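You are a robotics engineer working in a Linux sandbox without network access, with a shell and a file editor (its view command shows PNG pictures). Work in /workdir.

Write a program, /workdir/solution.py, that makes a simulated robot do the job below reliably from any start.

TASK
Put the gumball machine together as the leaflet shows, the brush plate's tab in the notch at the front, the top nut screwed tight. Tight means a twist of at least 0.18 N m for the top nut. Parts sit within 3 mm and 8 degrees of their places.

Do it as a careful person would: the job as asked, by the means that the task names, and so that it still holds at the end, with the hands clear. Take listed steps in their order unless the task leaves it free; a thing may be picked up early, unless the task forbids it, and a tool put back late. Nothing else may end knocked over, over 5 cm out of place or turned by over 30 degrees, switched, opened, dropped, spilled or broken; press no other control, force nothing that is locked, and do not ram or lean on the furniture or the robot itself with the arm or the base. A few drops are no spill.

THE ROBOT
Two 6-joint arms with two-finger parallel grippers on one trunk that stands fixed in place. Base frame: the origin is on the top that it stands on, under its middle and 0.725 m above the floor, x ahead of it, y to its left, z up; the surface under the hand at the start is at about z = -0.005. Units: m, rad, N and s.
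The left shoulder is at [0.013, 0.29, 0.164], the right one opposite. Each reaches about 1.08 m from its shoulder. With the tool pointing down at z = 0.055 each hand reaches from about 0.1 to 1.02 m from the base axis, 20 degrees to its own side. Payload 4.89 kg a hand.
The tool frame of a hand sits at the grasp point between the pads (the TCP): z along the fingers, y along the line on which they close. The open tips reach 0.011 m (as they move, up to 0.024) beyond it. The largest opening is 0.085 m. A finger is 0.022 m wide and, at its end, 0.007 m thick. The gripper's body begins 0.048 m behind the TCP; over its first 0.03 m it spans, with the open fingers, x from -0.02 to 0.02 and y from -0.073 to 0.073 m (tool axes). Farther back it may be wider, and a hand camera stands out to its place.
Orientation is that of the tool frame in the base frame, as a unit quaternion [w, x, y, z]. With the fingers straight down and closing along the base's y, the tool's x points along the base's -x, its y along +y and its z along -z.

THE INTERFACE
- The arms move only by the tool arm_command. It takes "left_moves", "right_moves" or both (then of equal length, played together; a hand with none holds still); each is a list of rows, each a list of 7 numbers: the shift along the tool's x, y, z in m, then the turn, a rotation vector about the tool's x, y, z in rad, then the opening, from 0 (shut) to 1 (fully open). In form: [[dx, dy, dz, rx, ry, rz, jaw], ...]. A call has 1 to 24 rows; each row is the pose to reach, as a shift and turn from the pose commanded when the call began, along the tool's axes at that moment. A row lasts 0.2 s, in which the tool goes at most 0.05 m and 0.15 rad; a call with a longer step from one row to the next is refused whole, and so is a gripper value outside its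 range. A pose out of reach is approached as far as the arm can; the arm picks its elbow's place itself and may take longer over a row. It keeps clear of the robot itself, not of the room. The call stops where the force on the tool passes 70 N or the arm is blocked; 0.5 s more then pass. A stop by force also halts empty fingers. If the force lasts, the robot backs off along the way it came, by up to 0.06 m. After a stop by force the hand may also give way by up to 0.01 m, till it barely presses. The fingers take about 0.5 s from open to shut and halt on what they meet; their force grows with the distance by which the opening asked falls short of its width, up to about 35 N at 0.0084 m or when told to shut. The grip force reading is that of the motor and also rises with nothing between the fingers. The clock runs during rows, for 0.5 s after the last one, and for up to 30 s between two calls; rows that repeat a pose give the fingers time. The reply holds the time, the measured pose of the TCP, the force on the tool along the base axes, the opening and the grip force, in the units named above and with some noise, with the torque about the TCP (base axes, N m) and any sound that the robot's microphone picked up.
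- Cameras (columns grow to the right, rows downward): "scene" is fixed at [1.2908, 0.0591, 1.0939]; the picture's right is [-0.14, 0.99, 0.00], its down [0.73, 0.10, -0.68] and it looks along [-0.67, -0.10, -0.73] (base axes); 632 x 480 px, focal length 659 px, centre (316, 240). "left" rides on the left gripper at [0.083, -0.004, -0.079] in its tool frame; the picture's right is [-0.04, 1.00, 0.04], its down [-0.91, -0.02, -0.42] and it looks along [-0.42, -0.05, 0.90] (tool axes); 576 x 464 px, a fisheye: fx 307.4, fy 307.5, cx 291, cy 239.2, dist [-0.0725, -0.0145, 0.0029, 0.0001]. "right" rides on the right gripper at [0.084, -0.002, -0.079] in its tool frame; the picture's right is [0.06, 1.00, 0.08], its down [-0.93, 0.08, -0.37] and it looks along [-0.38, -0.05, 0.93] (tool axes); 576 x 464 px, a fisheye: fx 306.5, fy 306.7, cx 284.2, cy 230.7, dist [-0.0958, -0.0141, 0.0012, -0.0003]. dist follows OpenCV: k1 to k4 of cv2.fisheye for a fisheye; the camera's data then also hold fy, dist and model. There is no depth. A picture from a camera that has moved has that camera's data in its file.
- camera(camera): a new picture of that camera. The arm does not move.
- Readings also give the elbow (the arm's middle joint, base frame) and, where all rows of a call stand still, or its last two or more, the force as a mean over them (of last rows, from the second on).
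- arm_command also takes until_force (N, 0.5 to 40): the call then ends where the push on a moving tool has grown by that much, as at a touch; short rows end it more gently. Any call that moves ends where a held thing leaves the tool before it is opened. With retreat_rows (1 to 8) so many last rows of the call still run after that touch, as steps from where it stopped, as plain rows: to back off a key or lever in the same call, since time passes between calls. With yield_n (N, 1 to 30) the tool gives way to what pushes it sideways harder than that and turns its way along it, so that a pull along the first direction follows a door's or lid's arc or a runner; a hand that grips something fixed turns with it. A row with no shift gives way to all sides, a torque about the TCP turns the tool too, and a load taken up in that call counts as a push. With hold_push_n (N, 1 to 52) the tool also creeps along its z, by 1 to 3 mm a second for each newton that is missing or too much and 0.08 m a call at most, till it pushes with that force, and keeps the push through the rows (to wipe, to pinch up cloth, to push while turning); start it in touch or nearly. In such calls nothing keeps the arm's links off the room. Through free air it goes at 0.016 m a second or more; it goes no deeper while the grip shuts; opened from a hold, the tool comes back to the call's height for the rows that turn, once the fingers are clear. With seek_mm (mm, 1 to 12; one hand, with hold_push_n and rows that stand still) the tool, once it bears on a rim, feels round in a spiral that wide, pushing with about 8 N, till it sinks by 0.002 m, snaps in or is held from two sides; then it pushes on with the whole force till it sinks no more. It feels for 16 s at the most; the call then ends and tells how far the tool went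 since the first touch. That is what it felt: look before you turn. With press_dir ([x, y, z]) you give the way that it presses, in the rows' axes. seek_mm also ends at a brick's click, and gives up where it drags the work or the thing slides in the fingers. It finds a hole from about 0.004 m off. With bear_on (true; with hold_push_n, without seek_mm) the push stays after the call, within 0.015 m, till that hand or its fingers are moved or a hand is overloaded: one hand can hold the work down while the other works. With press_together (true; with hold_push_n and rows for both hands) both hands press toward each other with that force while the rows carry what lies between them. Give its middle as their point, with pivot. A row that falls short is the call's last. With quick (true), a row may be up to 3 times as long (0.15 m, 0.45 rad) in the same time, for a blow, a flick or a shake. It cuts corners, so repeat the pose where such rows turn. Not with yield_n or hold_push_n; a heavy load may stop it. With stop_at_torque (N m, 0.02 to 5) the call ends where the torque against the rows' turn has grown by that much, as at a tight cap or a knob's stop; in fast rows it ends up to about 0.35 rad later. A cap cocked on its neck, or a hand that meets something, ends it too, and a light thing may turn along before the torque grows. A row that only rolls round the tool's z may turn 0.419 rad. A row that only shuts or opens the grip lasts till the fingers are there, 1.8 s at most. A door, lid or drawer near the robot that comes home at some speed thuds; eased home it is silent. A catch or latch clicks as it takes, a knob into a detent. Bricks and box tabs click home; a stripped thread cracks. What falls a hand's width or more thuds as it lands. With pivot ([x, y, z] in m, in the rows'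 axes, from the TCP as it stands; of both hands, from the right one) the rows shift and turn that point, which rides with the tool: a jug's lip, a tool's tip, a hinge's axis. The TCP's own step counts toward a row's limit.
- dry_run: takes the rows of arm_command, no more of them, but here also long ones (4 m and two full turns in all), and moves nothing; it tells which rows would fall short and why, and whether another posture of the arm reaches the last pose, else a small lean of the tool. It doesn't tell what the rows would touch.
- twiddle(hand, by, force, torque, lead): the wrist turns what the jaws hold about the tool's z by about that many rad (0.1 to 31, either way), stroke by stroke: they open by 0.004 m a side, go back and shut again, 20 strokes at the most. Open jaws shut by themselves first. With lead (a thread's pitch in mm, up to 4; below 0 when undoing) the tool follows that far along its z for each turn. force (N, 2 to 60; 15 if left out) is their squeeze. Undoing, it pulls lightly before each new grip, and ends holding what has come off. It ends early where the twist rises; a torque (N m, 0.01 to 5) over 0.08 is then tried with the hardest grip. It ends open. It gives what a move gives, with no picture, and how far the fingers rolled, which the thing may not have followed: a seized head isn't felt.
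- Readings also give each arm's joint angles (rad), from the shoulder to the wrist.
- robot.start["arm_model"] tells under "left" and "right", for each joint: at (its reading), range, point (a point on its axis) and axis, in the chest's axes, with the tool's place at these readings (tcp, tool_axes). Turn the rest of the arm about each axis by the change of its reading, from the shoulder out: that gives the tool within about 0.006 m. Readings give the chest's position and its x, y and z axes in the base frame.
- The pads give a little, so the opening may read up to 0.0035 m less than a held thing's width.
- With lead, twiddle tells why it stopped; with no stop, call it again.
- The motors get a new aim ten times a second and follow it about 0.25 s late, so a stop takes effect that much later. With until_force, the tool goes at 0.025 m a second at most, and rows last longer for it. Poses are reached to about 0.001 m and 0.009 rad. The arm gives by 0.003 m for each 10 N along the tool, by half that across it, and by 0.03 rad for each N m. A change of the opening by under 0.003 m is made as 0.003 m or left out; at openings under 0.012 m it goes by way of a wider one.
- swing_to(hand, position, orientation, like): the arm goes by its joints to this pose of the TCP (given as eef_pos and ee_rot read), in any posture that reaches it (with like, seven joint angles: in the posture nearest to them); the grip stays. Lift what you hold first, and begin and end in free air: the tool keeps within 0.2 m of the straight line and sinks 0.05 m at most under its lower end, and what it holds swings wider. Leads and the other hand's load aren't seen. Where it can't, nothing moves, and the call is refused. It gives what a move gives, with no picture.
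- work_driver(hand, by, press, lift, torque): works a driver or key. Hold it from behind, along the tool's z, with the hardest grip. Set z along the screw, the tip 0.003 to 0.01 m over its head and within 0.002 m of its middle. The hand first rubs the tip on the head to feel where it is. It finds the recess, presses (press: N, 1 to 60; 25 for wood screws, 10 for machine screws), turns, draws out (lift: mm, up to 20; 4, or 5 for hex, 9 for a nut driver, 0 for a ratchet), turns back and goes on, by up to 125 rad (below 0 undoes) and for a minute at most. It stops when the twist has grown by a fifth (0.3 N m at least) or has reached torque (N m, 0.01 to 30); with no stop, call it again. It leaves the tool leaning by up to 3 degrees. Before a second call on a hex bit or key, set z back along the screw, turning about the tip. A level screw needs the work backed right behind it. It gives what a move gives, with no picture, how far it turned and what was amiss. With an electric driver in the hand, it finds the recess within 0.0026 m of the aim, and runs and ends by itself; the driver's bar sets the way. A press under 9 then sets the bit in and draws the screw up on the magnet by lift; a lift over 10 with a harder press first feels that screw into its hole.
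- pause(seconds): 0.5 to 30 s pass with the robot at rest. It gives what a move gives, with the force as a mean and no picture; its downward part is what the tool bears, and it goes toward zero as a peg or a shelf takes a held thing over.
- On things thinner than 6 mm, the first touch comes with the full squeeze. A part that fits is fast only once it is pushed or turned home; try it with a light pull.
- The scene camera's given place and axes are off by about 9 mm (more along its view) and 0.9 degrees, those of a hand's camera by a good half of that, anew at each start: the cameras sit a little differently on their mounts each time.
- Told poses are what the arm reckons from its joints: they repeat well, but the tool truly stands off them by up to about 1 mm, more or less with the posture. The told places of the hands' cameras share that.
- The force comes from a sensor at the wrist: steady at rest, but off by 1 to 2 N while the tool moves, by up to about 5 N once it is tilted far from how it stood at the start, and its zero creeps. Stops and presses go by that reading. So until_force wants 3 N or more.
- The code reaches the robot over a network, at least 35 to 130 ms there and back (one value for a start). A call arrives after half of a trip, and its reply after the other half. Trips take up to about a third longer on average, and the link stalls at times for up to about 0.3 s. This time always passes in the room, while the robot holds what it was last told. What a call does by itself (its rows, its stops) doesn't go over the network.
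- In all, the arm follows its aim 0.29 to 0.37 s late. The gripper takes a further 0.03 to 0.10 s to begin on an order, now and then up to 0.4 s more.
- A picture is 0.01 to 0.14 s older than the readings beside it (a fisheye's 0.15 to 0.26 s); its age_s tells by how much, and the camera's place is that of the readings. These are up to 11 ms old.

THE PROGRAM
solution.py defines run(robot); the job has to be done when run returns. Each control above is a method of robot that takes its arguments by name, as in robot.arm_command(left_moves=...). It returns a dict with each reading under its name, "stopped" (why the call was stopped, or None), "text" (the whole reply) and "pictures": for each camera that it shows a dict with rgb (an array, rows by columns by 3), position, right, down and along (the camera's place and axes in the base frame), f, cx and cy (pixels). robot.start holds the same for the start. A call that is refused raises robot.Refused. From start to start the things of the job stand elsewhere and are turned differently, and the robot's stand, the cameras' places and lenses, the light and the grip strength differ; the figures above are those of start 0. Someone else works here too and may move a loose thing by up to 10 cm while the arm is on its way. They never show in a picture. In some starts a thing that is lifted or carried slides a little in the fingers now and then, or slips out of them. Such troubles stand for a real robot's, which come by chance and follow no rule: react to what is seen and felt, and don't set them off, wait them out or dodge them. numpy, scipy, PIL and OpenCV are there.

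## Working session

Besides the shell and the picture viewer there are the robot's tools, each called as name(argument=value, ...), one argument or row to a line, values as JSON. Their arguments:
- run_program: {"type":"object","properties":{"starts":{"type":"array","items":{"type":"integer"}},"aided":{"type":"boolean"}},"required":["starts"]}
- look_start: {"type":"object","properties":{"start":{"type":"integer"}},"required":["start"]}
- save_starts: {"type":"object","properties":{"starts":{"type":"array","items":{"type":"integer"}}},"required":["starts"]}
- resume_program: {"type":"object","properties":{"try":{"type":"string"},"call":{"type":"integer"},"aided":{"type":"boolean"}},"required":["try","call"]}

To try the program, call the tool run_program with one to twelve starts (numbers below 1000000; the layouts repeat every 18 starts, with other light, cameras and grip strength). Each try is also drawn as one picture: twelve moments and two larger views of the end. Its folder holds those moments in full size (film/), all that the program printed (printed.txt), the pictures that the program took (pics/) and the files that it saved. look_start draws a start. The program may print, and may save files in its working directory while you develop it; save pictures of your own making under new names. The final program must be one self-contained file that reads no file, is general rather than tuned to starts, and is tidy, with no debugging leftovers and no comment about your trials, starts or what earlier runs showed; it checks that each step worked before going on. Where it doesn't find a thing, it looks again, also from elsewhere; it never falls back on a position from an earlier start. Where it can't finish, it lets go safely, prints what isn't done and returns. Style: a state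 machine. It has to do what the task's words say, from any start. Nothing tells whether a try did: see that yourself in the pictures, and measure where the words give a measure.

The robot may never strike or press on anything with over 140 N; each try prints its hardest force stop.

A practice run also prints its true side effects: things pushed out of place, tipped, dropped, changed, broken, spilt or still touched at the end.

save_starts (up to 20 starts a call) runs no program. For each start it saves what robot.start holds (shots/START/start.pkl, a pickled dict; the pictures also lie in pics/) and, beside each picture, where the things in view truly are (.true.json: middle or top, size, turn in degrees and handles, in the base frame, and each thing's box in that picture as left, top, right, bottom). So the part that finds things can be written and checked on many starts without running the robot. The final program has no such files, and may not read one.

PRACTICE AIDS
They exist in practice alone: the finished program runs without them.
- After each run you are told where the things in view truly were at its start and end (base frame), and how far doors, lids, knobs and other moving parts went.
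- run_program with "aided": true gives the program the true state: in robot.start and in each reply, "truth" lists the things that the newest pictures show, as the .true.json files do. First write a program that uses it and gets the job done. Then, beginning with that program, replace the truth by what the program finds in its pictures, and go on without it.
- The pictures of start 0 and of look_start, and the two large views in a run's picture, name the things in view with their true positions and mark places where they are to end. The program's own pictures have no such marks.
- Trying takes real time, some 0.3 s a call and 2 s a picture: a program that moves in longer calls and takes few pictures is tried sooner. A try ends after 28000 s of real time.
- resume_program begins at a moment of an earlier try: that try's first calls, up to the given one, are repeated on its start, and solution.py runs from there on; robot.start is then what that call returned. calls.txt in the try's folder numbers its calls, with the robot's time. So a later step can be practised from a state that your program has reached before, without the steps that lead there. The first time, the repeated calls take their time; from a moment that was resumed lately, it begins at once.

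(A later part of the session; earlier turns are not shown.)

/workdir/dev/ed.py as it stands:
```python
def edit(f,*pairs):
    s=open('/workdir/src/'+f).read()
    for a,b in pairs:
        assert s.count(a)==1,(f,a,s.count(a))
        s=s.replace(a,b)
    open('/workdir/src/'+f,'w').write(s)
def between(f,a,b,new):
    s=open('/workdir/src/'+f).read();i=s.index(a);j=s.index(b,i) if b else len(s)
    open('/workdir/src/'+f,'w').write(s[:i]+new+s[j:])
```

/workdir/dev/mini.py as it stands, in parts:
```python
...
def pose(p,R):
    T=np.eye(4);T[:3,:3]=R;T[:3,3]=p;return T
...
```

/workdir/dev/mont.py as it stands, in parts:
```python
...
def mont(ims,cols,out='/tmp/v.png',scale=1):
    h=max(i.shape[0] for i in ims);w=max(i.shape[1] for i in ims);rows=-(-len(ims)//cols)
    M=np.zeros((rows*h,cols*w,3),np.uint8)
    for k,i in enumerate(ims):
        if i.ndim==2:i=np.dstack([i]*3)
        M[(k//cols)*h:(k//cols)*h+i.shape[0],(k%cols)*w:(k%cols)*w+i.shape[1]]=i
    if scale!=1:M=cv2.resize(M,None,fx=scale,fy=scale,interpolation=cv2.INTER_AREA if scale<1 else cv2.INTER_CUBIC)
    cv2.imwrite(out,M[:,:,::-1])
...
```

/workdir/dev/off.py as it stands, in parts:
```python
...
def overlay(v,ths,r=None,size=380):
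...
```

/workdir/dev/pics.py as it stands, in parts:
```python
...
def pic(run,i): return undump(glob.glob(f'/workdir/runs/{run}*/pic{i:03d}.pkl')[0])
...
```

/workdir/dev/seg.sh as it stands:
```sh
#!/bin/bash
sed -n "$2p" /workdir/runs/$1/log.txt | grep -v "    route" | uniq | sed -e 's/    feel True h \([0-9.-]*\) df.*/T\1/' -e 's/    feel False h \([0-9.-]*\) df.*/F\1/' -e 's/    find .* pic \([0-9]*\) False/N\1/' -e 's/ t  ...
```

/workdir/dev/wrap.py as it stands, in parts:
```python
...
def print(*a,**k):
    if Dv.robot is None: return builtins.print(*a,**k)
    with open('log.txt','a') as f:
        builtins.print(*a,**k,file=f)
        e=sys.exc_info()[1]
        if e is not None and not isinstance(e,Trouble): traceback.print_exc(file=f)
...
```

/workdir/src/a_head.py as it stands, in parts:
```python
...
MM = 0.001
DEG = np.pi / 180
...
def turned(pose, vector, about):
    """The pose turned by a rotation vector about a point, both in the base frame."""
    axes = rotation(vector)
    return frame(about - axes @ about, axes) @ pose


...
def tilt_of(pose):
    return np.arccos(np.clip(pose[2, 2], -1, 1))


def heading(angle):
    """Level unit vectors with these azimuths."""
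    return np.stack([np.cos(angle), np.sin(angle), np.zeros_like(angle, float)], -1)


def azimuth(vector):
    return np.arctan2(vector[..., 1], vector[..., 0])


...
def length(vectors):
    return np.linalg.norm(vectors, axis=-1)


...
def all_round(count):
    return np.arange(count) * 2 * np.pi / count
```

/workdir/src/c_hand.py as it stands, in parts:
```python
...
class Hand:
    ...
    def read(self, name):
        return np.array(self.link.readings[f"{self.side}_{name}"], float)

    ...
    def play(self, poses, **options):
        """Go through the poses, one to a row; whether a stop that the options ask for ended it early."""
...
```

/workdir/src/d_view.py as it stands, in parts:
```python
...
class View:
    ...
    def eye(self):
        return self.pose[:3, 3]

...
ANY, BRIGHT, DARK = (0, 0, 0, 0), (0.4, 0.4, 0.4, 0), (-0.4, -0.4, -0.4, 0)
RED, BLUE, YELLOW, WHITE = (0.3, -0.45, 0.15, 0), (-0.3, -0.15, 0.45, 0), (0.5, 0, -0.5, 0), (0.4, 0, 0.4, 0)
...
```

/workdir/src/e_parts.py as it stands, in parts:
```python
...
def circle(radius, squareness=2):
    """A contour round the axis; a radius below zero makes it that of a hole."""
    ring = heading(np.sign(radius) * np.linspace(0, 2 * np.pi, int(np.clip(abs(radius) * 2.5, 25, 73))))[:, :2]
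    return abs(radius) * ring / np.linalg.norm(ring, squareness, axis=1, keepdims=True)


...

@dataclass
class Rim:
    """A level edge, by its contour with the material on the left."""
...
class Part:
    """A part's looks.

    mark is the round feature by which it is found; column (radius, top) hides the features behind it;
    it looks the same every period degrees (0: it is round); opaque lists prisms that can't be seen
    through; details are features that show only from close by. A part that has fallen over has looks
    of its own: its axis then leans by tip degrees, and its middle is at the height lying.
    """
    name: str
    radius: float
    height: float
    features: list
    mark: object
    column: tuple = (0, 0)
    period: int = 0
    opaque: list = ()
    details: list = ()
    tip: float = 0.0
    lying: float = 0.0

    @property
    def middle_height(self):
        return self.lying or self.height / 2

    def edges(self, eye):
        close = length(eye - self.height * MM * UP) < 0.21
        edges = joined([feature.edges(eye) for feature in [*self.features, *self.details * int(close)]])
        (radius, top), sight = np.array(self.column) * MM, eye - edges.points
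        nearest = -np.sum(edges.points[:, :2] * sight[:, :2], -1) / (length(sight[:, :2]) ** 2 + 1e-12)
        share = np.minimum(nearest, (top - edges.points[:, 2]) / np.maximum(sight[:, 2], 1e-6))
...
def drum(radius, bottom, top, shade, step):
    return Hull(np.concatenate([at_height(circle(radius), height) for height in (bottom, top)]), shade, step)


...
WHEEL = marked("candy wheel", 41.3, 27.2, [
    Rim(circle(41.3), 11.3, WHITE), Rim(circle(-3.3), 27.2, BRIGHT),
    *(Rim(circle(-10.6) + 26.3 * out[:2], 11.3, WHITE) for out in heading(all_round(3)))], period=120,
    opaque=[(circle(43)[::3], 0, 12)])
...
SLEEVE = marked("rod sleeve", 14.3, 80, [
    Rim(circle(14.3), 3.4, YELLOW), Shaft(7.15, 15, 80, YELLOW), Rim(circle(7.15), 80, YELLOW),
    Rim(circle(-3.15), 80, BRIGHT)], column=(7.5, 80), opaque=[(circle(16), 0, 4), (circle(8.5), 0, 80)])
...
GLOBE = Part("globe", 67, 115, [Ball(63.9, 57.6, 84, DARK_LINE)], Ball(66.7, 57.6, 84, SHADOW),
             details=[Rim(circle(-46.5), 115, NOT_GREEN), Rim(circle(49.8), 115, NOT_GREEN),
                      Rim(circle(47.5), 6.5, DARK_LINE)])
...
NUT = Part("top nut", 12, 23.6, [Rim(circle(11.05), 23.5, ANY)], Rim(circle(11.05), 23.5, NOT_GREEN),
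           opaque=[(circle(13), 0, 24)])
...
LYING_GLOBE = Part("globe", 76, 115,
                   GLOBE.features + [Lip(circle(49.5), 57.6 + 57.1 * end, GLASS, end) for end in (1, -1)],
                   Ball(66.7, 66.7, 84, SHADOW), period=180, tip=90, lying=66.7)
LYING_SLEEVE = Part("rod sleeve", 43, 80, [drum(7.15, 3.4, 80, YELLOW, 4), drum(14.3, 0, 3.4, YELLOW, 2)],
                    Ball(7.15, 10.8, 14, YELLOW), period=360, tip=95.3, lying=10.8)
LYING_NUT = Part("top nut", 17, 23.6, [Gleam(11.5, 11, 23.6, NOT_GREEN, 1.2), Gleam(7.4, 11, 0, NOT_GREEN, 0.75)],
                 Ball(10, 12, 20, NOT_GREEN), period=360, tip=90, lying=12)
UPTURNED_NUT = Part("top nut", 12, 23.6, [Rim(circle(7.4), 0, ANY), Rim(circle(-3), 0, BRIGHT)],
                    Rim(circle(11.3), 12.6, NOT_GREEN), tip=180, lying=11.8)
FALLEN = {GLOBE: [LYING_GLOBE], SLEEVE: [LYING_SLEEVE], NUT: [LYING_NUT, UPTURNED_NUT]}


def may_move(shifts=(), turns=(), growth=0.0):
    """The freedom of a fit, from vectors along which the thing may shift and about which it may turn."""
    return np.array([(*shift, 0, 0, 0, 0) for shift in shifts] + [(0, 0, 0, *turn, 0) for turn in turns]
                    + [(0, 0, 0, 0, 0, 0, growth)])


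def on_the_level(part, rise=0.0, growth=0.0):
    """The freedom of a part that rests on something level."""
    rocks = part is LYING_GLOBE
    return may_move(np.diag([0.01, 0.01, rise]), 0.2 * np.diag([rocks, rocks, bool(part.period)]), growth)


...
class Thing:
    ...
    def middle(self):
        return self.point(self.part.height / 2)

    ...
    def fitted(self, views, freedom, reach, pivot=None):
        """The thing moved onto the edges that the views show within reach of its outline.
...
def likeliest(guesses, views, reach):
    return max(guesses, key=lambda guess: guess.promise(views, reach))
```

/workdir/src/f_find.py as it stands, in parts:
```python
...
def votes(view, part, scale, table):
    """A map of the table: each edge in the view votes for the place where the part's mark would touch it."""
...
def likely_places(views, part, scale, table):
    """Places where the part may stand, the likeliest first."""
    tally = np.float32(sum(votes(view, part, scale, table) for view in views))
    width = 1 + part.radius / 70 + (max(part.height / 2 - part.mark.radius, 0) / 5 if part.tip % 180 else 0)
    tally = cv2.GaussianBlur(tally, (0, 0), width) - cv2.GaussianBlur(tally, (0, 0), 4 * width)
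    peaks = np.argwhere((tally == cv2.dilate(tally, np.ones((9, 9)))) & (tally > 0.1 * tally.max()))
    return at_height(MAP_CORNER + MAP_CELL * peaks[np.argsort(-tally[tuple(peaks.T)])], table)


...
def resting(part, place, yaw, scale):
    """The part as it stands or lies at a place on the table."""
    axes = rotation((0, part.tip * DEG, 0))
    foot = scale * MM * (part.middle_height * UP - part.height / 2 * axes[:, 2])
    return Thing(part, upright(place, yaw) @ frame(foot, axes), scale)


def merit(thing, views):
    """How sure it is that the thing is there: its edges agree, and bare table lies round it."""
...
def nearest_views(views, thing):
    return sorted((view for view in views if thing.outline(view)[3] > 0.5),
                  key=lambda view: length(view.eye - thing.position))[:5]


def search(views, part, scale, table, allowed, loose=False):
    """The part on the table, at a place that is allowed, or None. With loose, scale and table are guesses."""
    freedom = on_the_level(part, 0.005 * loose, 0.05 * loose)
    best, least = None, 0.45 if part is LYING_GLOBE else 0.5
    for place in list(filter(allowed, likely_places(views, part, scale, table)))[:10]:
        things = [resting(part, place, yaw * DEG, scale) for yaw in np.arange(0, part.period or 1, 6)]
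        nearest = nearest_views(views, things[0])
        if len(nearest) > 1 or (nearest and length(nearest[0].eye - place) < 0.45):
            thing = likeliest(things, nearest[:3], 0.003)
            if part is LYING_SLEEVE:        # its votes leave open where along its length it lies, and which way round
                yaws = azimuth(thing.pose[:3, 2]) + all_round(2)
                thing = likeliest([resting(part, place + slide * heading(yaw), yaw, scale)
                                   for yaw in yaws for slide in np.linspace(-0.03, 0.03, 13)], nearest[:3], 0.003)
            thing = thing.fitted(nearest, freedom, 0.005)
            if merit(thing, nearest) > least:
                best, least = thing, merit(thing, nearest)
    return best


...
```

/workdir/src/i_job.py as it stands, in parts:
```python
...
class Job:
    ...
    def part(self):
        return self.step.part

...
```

```bash
cd /workdir; dev/seg.sh 045_start185 226,252; python dev/pics.py 045_start185 134 135 136 85 86 106
```

```text
    sits True globe pic 126 agree 0.55 seen 2.8 off [-0.4  0.3  1.4] tilt 0.0 yaw -0.0 true-est [-0.  1.  1.] tall +0
[call 412] 4 NEXT
[call 412] 5 CHOOSE
    grip right (50, 4) 0 yaws 352 375 room 79 
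[call 412] 5 APPROACH
    fit lid pic 127 agree 1.00 seen 1.00 shift [ 0. -0.  0.] yaw 0.0 true-est [ 1. -0.  0.] tall -1
    fit lid pic 128 agree 1.00 seen 0.91 shift [-0.2 -0.   0. ] yaw 0.0 true-est [ 1. -0.  0.] tall -1
[call 416] 5 GRASP
    fit lid pic 129 agree 0.94 seen 0.68 shift [-0.1  0.1  0. ] yaw 0.0 true-est [ 1. -1.  0.] tall +0
    hold pic 130 agree 0.75 free 0.75 slide [0.1 0.2 0.1] turn [0. 0. 0.] true-est [ 1. -1.  0.] tall +1
[call 424] 5 CARRY
[call 426] 5 AIM
    hold pic 131 agree 0.65 free 0.69 slide [-0.1 -0.2 -0.1] turn [-0. -0. -0.] true-est [-0.  0.  0.] tall +1
    fit base pic 133 agree 0.69 seen 1.18 shift [ 0.6 -0.   0.1] yaw -1.0 true-est [-1. -0. -0.] tall -1 yaw 0
    SLID pic 134 agree 0.70 free 0.70 slide [ 1.4 -0.1  7.8] turn [-0.5 -5.3 -0.6] true-est [6. 1. 1.] tall +12
[call 433] 5 LOWER
    hold pic 135 agree 0.71 free 0.70 slide [-0.  -0.2 -0. ] turn [ 0.  0. -0.] true-est [ 6.  2. -0.] tall +23
T211.7 T209.9 T208.7 T207.7 T207.0 T206.2 T205.9 T205.6 T205.1 
```

View /tmp/v.png

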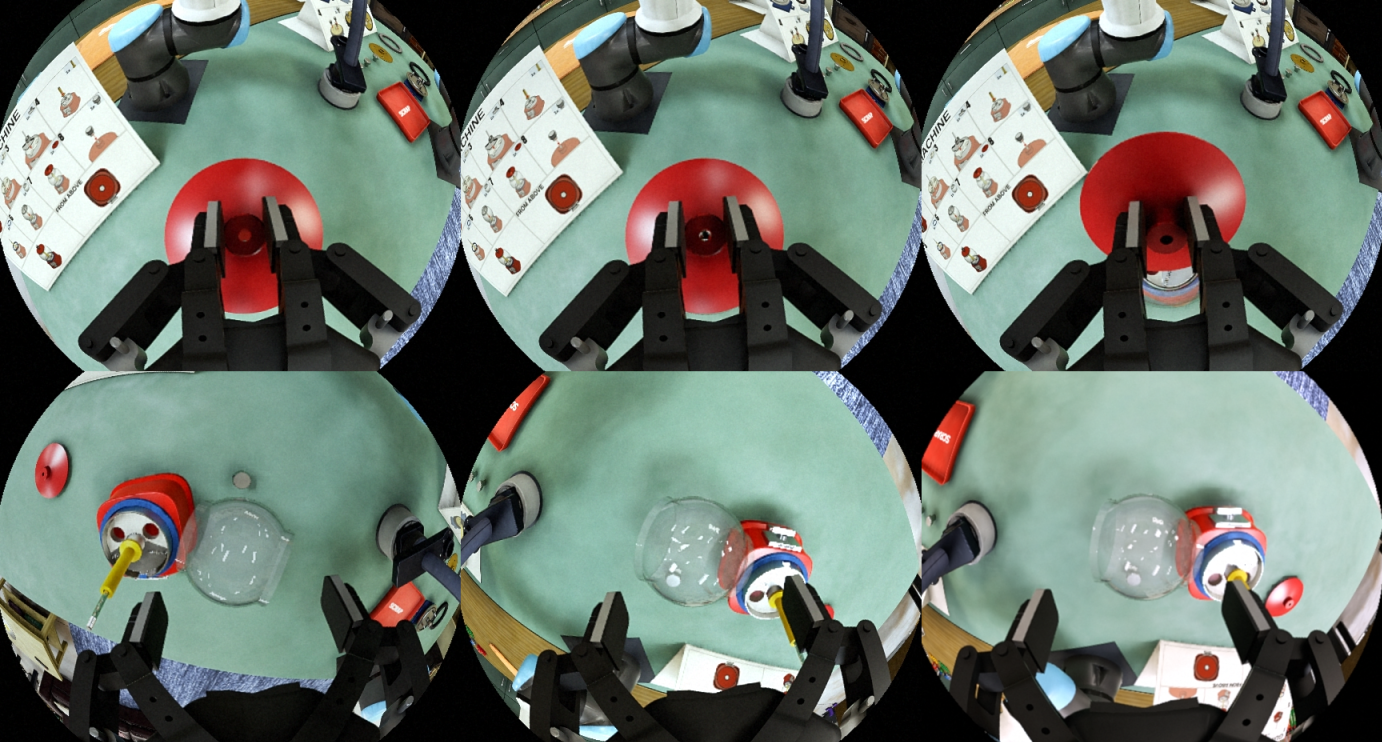

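```bash
cd /workdir; rm -f /tmp/v.png; python - <<'E'
import sys; sys.argv=['x']
exec(open('/workdir/dev/pics.py').read())
run='045_start185';ims=[]
for i in(85,105):
    P=[pic(run,i),pic(run,i+1)];V=[p['view'] for p in P];t=P[0]['things'][GLOBE];s,tb=P[0]['scale'],P[0]['table']
    c=np.append(t.middle[:2],tb)
    for part in(LYING_GLOBE,GLOBE):
        L=likely_places(V,part,s,tb);k=np.argmin(length(L-c));
        f=likeliest([resting(part,L[k],y*DEG,s) for y in range(0,part.period or 1,6)],V,.003).fitted(V,on_the_level(part),.005)
        print(i,part.tip,k,(L[k]-c).round(3),'%.2f %.2f'%(f.agreement,merit(f,V)),f.pose[:3,2],f.middle)
        if part.tip: ims+=[overlay(v,f,size=400) for v in V]
mont(ims,4,scale=1)
E
```

```text
85 90 0 [-0.    -0.001  0.   ] 0.42 0.42 [-0.5206  0.8529 -0.0403] [ 0.2871 -0.0999  0.0647]
85 0.0 0 [-0.    -0.001  0.   ] 0.30 0.30 [0. 0. 1.] [ 0.2909 -0.1021  0.0555]
105 90 0 [-0.003  0.002  0.   ] 0.50 0.50 [-0.9086  0.4076 -0.0907] [ 0.2872 -0.0999  0.0647]
105 0.0 0 [-0.    -0.001  0.   ] 0.27 0.27 [0. 0. 1.] [ 0.2907 -0.1022  0.0555]
```

View /tmp/v.png

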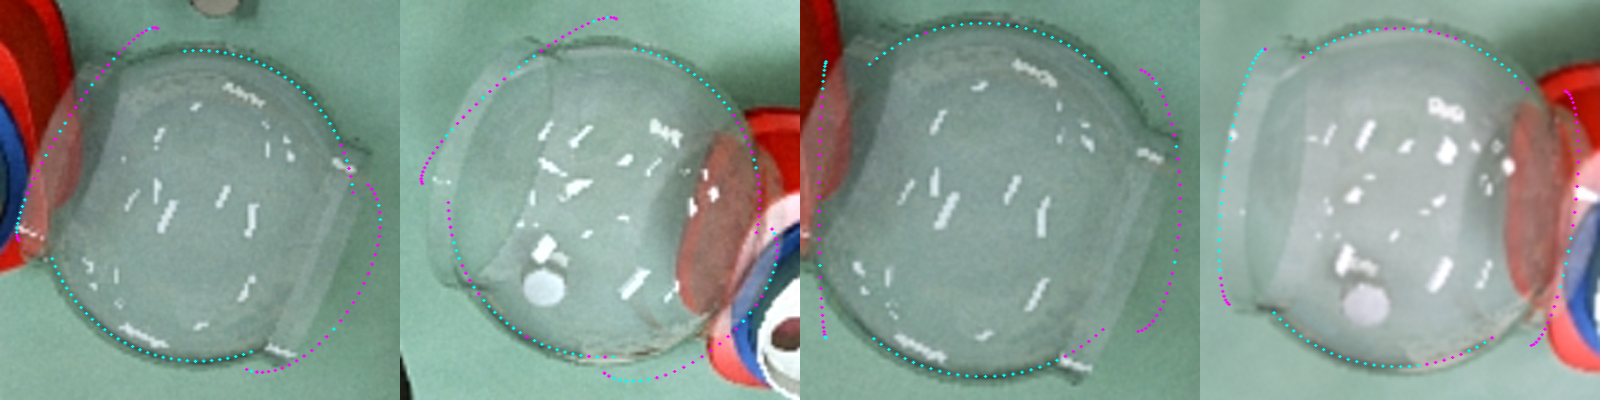

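```bash
cd /workdir; rm -f /tmp/v.png; python - <<'E'
import sys; sys.argv=['x']
exec(open('/workdir/dev/pics.py').read())
run='045_start185';ims=[]
for i in(83,85,105):
    P=[pic(run,i),pic(run,i+1)];V=[p['view'] for p in P];t=pic(run,85)['things'][GLOBE];s,tb=P[0]['scale'],P[0]['table']
    c=np.append(t.middle[:2],tb);part=LYING_GLOBE
    L=likely_places(V,part,s,tb);k=np.argmin(length(L-c));t0=time.time()
    T=[resting(part,L[k],y*DEG,s) for y in range(0,part.period or 1,6)]
    T=[replace(t,pose=turned(t.pose,r*DEG*t.pose[:3,1],t.middle)) for t in T for r in range(-32,33,8)]
    f=likeliest(T,V,.003).fitted(V,on_the_level(part),.005)
    print(i,part.tip,k,(L[k]-c).round(3),'%.2f %.2f'%(f.agreement,merit(f,V)),f.pose[:3,2],f.middle,time.time()-t0)
    ims+=[overlay(v,f,size=300) for v in V]
mont(ims,6,scale=1)
E
```

```text
83 90 0 [-0.    -0.001  0.   ] 0.54 0.54 [-0.6379  0.7218  0.2685] [ 0.2888 -0.1011  0.0647] 1.2168002128601074
85 90 0 [-0.    -0.001  0.   ] 0.62 0.62 [-0.7636  0.5766  0.2908] [ 0.2871 -0.0999  0.0647] 1.5325160026550293
105 90 0 [-0.003  0.002  0.   ] 0.62 0.62 [-0.7718  0.5654  0.2909] [ 0.2872 -0.1001  0.0647] 1.4179093837738037
```

View /tmp/v.png

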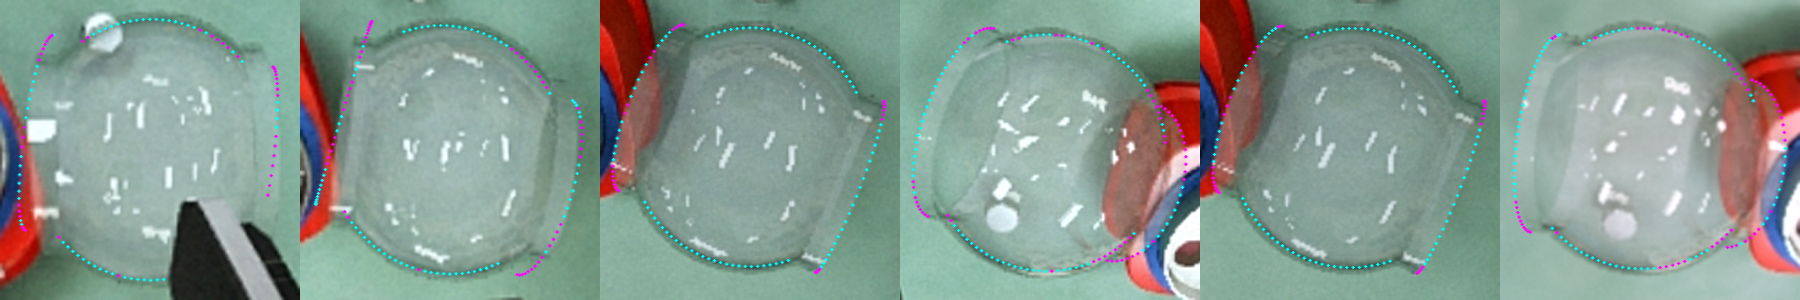

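```bash
cd /workdir; python - <<'E'
exec(open('dev/ed.py').read())
edit('e_parts.py',
('''    of its own: its axis then leans by tip degrees, and its middle is at the height lying.
''','''    of its own: its axis then leans by tip degrees, its middle is at the height lying, and its mark
    tells its place only within play.
'''),
('''    lying: float = 0.0

''','''    lying: float = 0.0
    play: float = 0.0

'''),
('tip=95.3, lying=10.8)','tip=95.3, lying=10.8, play=33)'),
('''FALLEN = {GLOBE: [LYING_GLOBE], SLEEVE: [LYING_SLEEVE], NUT: [LYING_NUT, UPTURNED_NUT]}
''','''UPTURNED_WHEEL = Part("candy wheel", 41.3, 27.2, [drum(41.3, 0, 11.3, WHITE, 4), Rim(circle(-3.3), 0, BRIGHT)],
                      Rim(circle(40), 23, WHITE), period=360, tip=155, lying=15.3, play=8)
FALLEN = {WHEEL: [UPTURNED_WHEEL], SLEEVE: [LYING_SLEEVE], GLOBE: [LYING_GLOBE], NUT: [LYING_NUT, UPTURNED_NUT]}
'''))
edit('f_find.py',('(max(part.height / 2 - part.mark.radius, 0) / 5 if part.tip % 180 else 0)','part.play / 5'))
between('f_find.py','def search(','@dataclass\nclass Leaflet','''def first_guess(views, part, place, scale):
    """The likeliest way for a part to rest at a place for which it got votes."""
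    things = [resting(part, place, yaw * DEG, scale) for yaw in np.arange(0, part.period or 1, 6)]
    if part is LYING_GLOBE:
        things = [replace(thing, pose=turned(thing.pose, rock * DEG * thing.pose[:3, 1], thing.middle))
                  for thing in things for rock in range(-24, 25, 8)]
    if part.play:
        best = likeliest(things, views, 0.003)
        things = [resting(part, place + part.play * MM * share * heading(yaw), yaw, scale)
                  for yaw in azimuth(best.pose[:3, 2]) + all_round(2) for share in np.linspace(-1, 1, 13)]
    return likeliest(things, views, 0.003)


def search(views, part, scale, table, allowed, loose=False):
    """The part on the table, at a place that is allowed, or None. With loose, scale and table are guesses."""
    freedom = on_the_level(part, 0.005 * loose, 0.05 * loose)
    best, (least, count) = None, (0.45, 4) if part is LYING_GLOBE else (0.5, 10)
    for place in itertools.islice(filter(allowed, likely_places(views, part, scale, table)), count):
        nearest = nearest_views(views, resting(part, place, 0, scale))
        if len(nearest) > 1 or (nearest and length(nearest[0].eye - place) < 0.45):
            thing = first_guess(nearest[:3], part, place, scale).fitted(nearest, freedom, 0.005)
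            if merit(thing, nearest) > least:
                best, least = thing, merit(thing, nearest)
    return best


''')
E
rm -f /tmp/v.png; cat > dev/t_up.py <<'E'
import sys; sys.argv=['x']
exec(open('/workdir/dev/pics.py').read())
run='044_start153';ims=[];c=None
for I in([17,18],[17],[18],[21],[18,21],[34,35],[51,52],[68,69],[23],[24],[25],[26],[27]):
    P=[pic(run,i) for i in I];V=[p['view'] for p in P];s,tb=P[0]['scale'],P[0]['table'];t0=time.time()
    f=search(V,UPTURNED_WHEEL,s,tb,lambda p:True)
    if c is None: c=f
    L=likely_places(V,UPTURNED_WHEEL,s,tb);d=length((L-c.middle)[:,:2])
    print(I,'%.2f'%length(V[0].eye-c.middle),np.argmin(d),d.min().round(3),f and ('%.2f'%f.agreement,f.middle,round(azimuth(f.pose[:3,2])/DEG)),round(time.time()-t0,1))
    if f and len(ims)<5: ims+=[overlay(v,f,size=300) for v in V]
    if len(I)==2 and f: g=f.fitted(V,may_move(.005*np.eye(3),.2*np.eye(3)),0);print('   free %.2f'%g.agreement,tilt_of(g.pose)/DEG,(g.middle[2]-tb)/s)
mont(ims,5,scale=1)
E
python dev/t_up.py; sed -n 107,135p src/b_plan.py
```

```text
[17, 18] 0.45 0 0.004 ('0.70', array([ 0.2898, -0.0292,  0.0082]), 105) 2.8
   free 0.97 179.06217367478857 0.014162734249604769
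[17] 0.45 0 0.004 None 0.5
[18] 0.38 0 0.004 ('0.71', array([ 0.2903, -0.0299,  0.0082]), 107) 1.2
[21] 0.35 0 0.004 ('0.74', array([ 0.2885, -0.0326,  0.0082]), 147) 1.2
[18, 21] 0.38 0 0.004 ('0.65', array([ 0.2895, -0.0309,  0.0082]), 121) 2.5
   free 0.98 179.15030206857466 0.014580671403562699
[34, 35] 0.37 0 0.004 None 2.0
[51, 52] 0.44 0 0.004 ('0.72', array([ 0.2904, -0.0285,  0.0082]), 99) 2.7
   free 0.97 176.49692620178746 0.014652676382710976
[68, 69] 0.44 0 0.004 ('0.72', array([ 0.2898, -0.0297,  0.0082]), 116) 2.8
   free 0.98 177.02423240040747 0.012756297255451474
[23] 0.39 2 0.122 None 1.0
[24] 0.45 62 0.186 None 0.9
[25] 0.44 87 0.237 None 0.5
[26] 0.49 6 0.158 None 1.3
[27] 0.52 35 0.191 None 1.2
    def joints(self, stances):
        """Joint angles of stances (N x 5), and their ease: how far within the arm's range they lie."""
        swing, reach, height, turn, lean = stances.T
        axes = tool_axes(self.mirror * turn, lean)
        pitch = np.arctan2(-axes[:, 0, 2], -axes[:, 2, 2])
        outward = np.stack([np.cos(pitch), 0 * pitch, -np.sin(pitch)], -1)
        ahead = reach - WRIST_OUT * outward[:, 0]
        above = height - WRIST_OUT * outward[:, 2] - self.shoulder[2]
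        bend = (ahead ** 2 + above ** 2 - UPPER_ARM ** 2 - FOREARM ** 2) / (2 * UPPER_ARM * FOREARM)
        elbow = np.arccos(np.clip(bend, -1, 1))
        lift = np.arctan2(ahead, above) - np.arctan2(FOREARM * np.sin(elbow),
                                                     UPPER_ARM + FOREARM * np.cos(elbow))
        roll = np.arctan2(np.sum(outward * axes[..., 1], -1), -np.sum(outward * axes[..., 0], -1))
        joints = np.stack([self.mirror * swing, lift, elbow, lift + elbow - pitch,
                           np.arccos(axes[:, 1, 2]), roll], -1)
        inside = np.min(np.minimum(joints - self.limits[:, 0], self.limits[:, 1] - joints), -1)
        return joints, np.min([inside, elbow - 0.3, np.abs(reach) - 0.06, 2.47 - joints[:, 4]], 0)

    def balls(self, stances, in_tool):
        """Centres (N x B x 3) and radii of the balls that cover the arm and ride on its tool."""
        joints, _ = self.joints(stances)
        ahead = heading(stances[:, SWING])

        def in_plane(angle):
            return np.sin(angle)[:, None] * ahead + np.cos(angle)[:, None] * UP

        forearm = joints[:, 1] + joints[:, 2]
        links = np.stack([UPPER_ARM * in_plane(joints[:, 1]), FOREARM * in_plane(forearm),
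                          self.mirror * heading(stances[:, SWING] + np.pi / 2),
```

View /tmp/v.png

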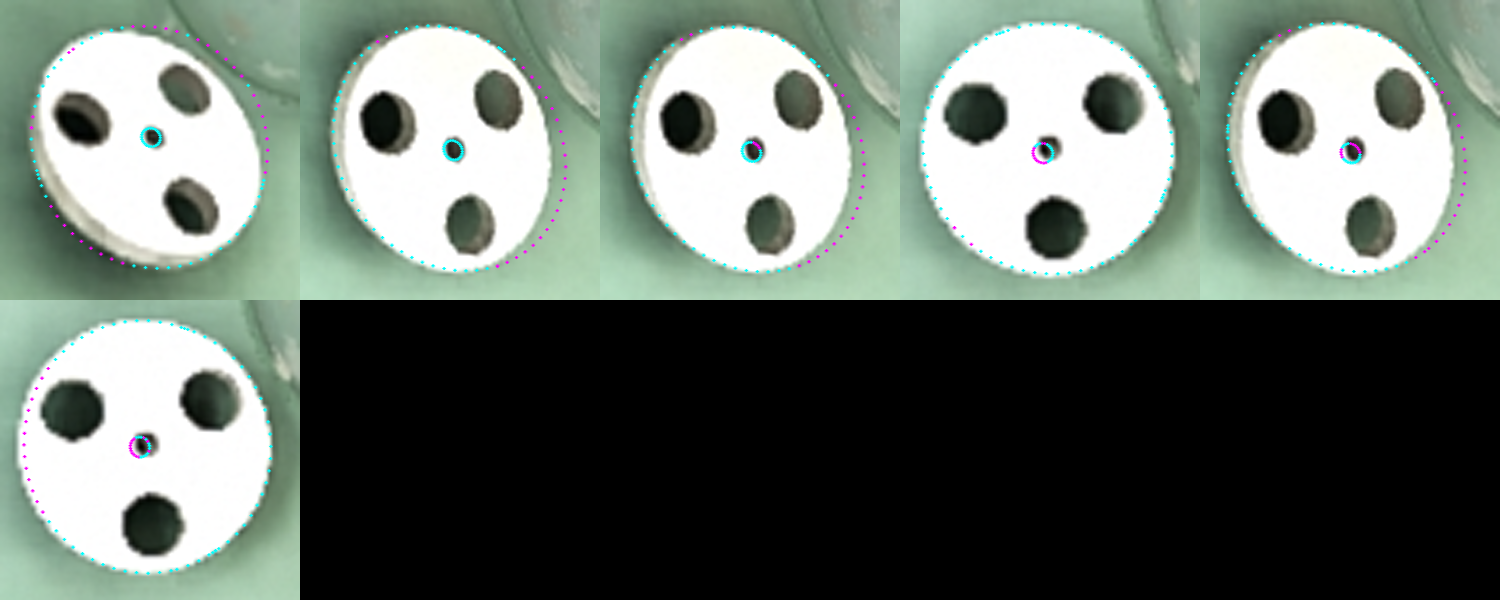

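```bash
cd /workdir && wc -l src/*.py && diff -r bak/src_045 src | head -150
```

```text
   103 src/a_head.py
   287 src/b_plan.py
   131 src/c_hand.py
   287 src/d_view.py
   344 src/e_parts.py
   173 src/f_find.py
   277 src/g_bench.py
   210 src/h_grips.py
   495 src/i_job.py
  2307 total
diff -r bak/src_045/e_parts.py src/e_parts.py
137c137,138
<     of its own: its axis then leans by tip degrees, and its middle is at the height lying.
---
>     of its own: its axis then leans by tip degrees, its middle is at the height lying, and its mark
>     tells its place only within play.
149a151
>     play: float = 0.0
207c209
<                     Ball(7.15, 10.8, 14, YELLOW), period=360, tip=95.3, lying=10.8)
---
>                     Ball(7.15, 10.8, 14, YELLOW), period=360, tip=95.3, lying=10.8, play=33)
212c214,216
< FALLEN = {GLOBE: [LYING_GLOBE], SLEEVE: [LYING_SLEEVE], NUT: [LYING_NUT, UPTURNED_NUT]}
---
> UPTURNED_WHEEL = Part("candy wheel", 41.3, 27.2, [drum(41.3, 0, 11.3, WHITE, 4), Rim(circle(-3.3), 0, BRIGHT)],
>                       Rim(circle(40), 23, WHITE), period=360, tip=155, lying=15.3, play=8)
> FALLEN = {WHEEL: [UPTURNED_WHEEL], SLEEVE: [LYING_SLEEVE], GLOBE: [LYING_GLOBE], NUT: [LYING_NUT, UPTURNED_NUT]}
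diff -r bak/src_045/f_find.py src/f_find.py
29c29
<     width = 1 + part.radius / 70 + (max(part.height / 2 - part.mark.radius, 0) / 5 if part.tip % 180 else 0)
---
>     width = 1 + part.radius / 70 + part.play / 5
70a71,83
> def first_guess(views, part, place, scale):
>     """The likeliest way for a part to rest at a place for which it got votes."""
>     things = [resting(part, place, yaw * DEG, scale) for yaw in np.arange(0, part.period or 1, 6)]
>     if part is LYING_GLOBE:
>         things = [replace(thing, pose=turned(thing.pose, rock * DEG * thing.pose[:3, 1], thing.middle))
>                   for thing in things for rock in range(-24, 25, 8)]
>     if part.play:
>         best = likeliest(things, views, 0.003)
>         things = [resting(part, place + part.play * MM * share * heading(yaw), yaw, scale)
>                   for yaw in azimuth(best.pose[:3, 2]) + all_round(2) for share in np.linspace(-1, 1, 13)]
>     return likeliest(things, views, 0.003)
> 
> 
74,77c87,89
<     best, least = None, 0.45 if part is LYING_GLOBE else 0.5
<     for place in list(filter(allowed, likely_places(views, part, scale, table)))[:10]:
<         things = [resting(part, place, yaw * DEG, scale) for yaw in np.arange(0, part.period or 1, 6)]
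<         nearest = nearest_views(views, things[0])
---
>     best, (least, count) = None, (0.45, 4) if part is LYING_GLOBE else (0.5, 10)
>     for place in itertools.islice(filter(allowed, likely_places(views, part, scale, table)), count):
>         nearest = nearest_views(views, resting(part, place, 0, scale))
79,84c91
<             thing = likeliest(things, nearest[:3], 0.003)
<             if part is LYING_SLEEVE:        # its votes leave open where along its length it lies, and which way round
<                 yaws = azimuth(thing.pose[:3, 2]) + all_round(2)
<                 thing = likeliest([resting(part, place + slide * heading(yaw), yaw, scale)
<                                    for yaw in yaws for slide in np.linspace(-0.03, 0.03, 13)], nearest[:3], 0.003)
<             thing = thing.fitted(nearest, freedom, 0.005)
---
>             thing = first_guess(nearest[:3], part, place, scale).fitted(nearest, freedom, 0.005)
```

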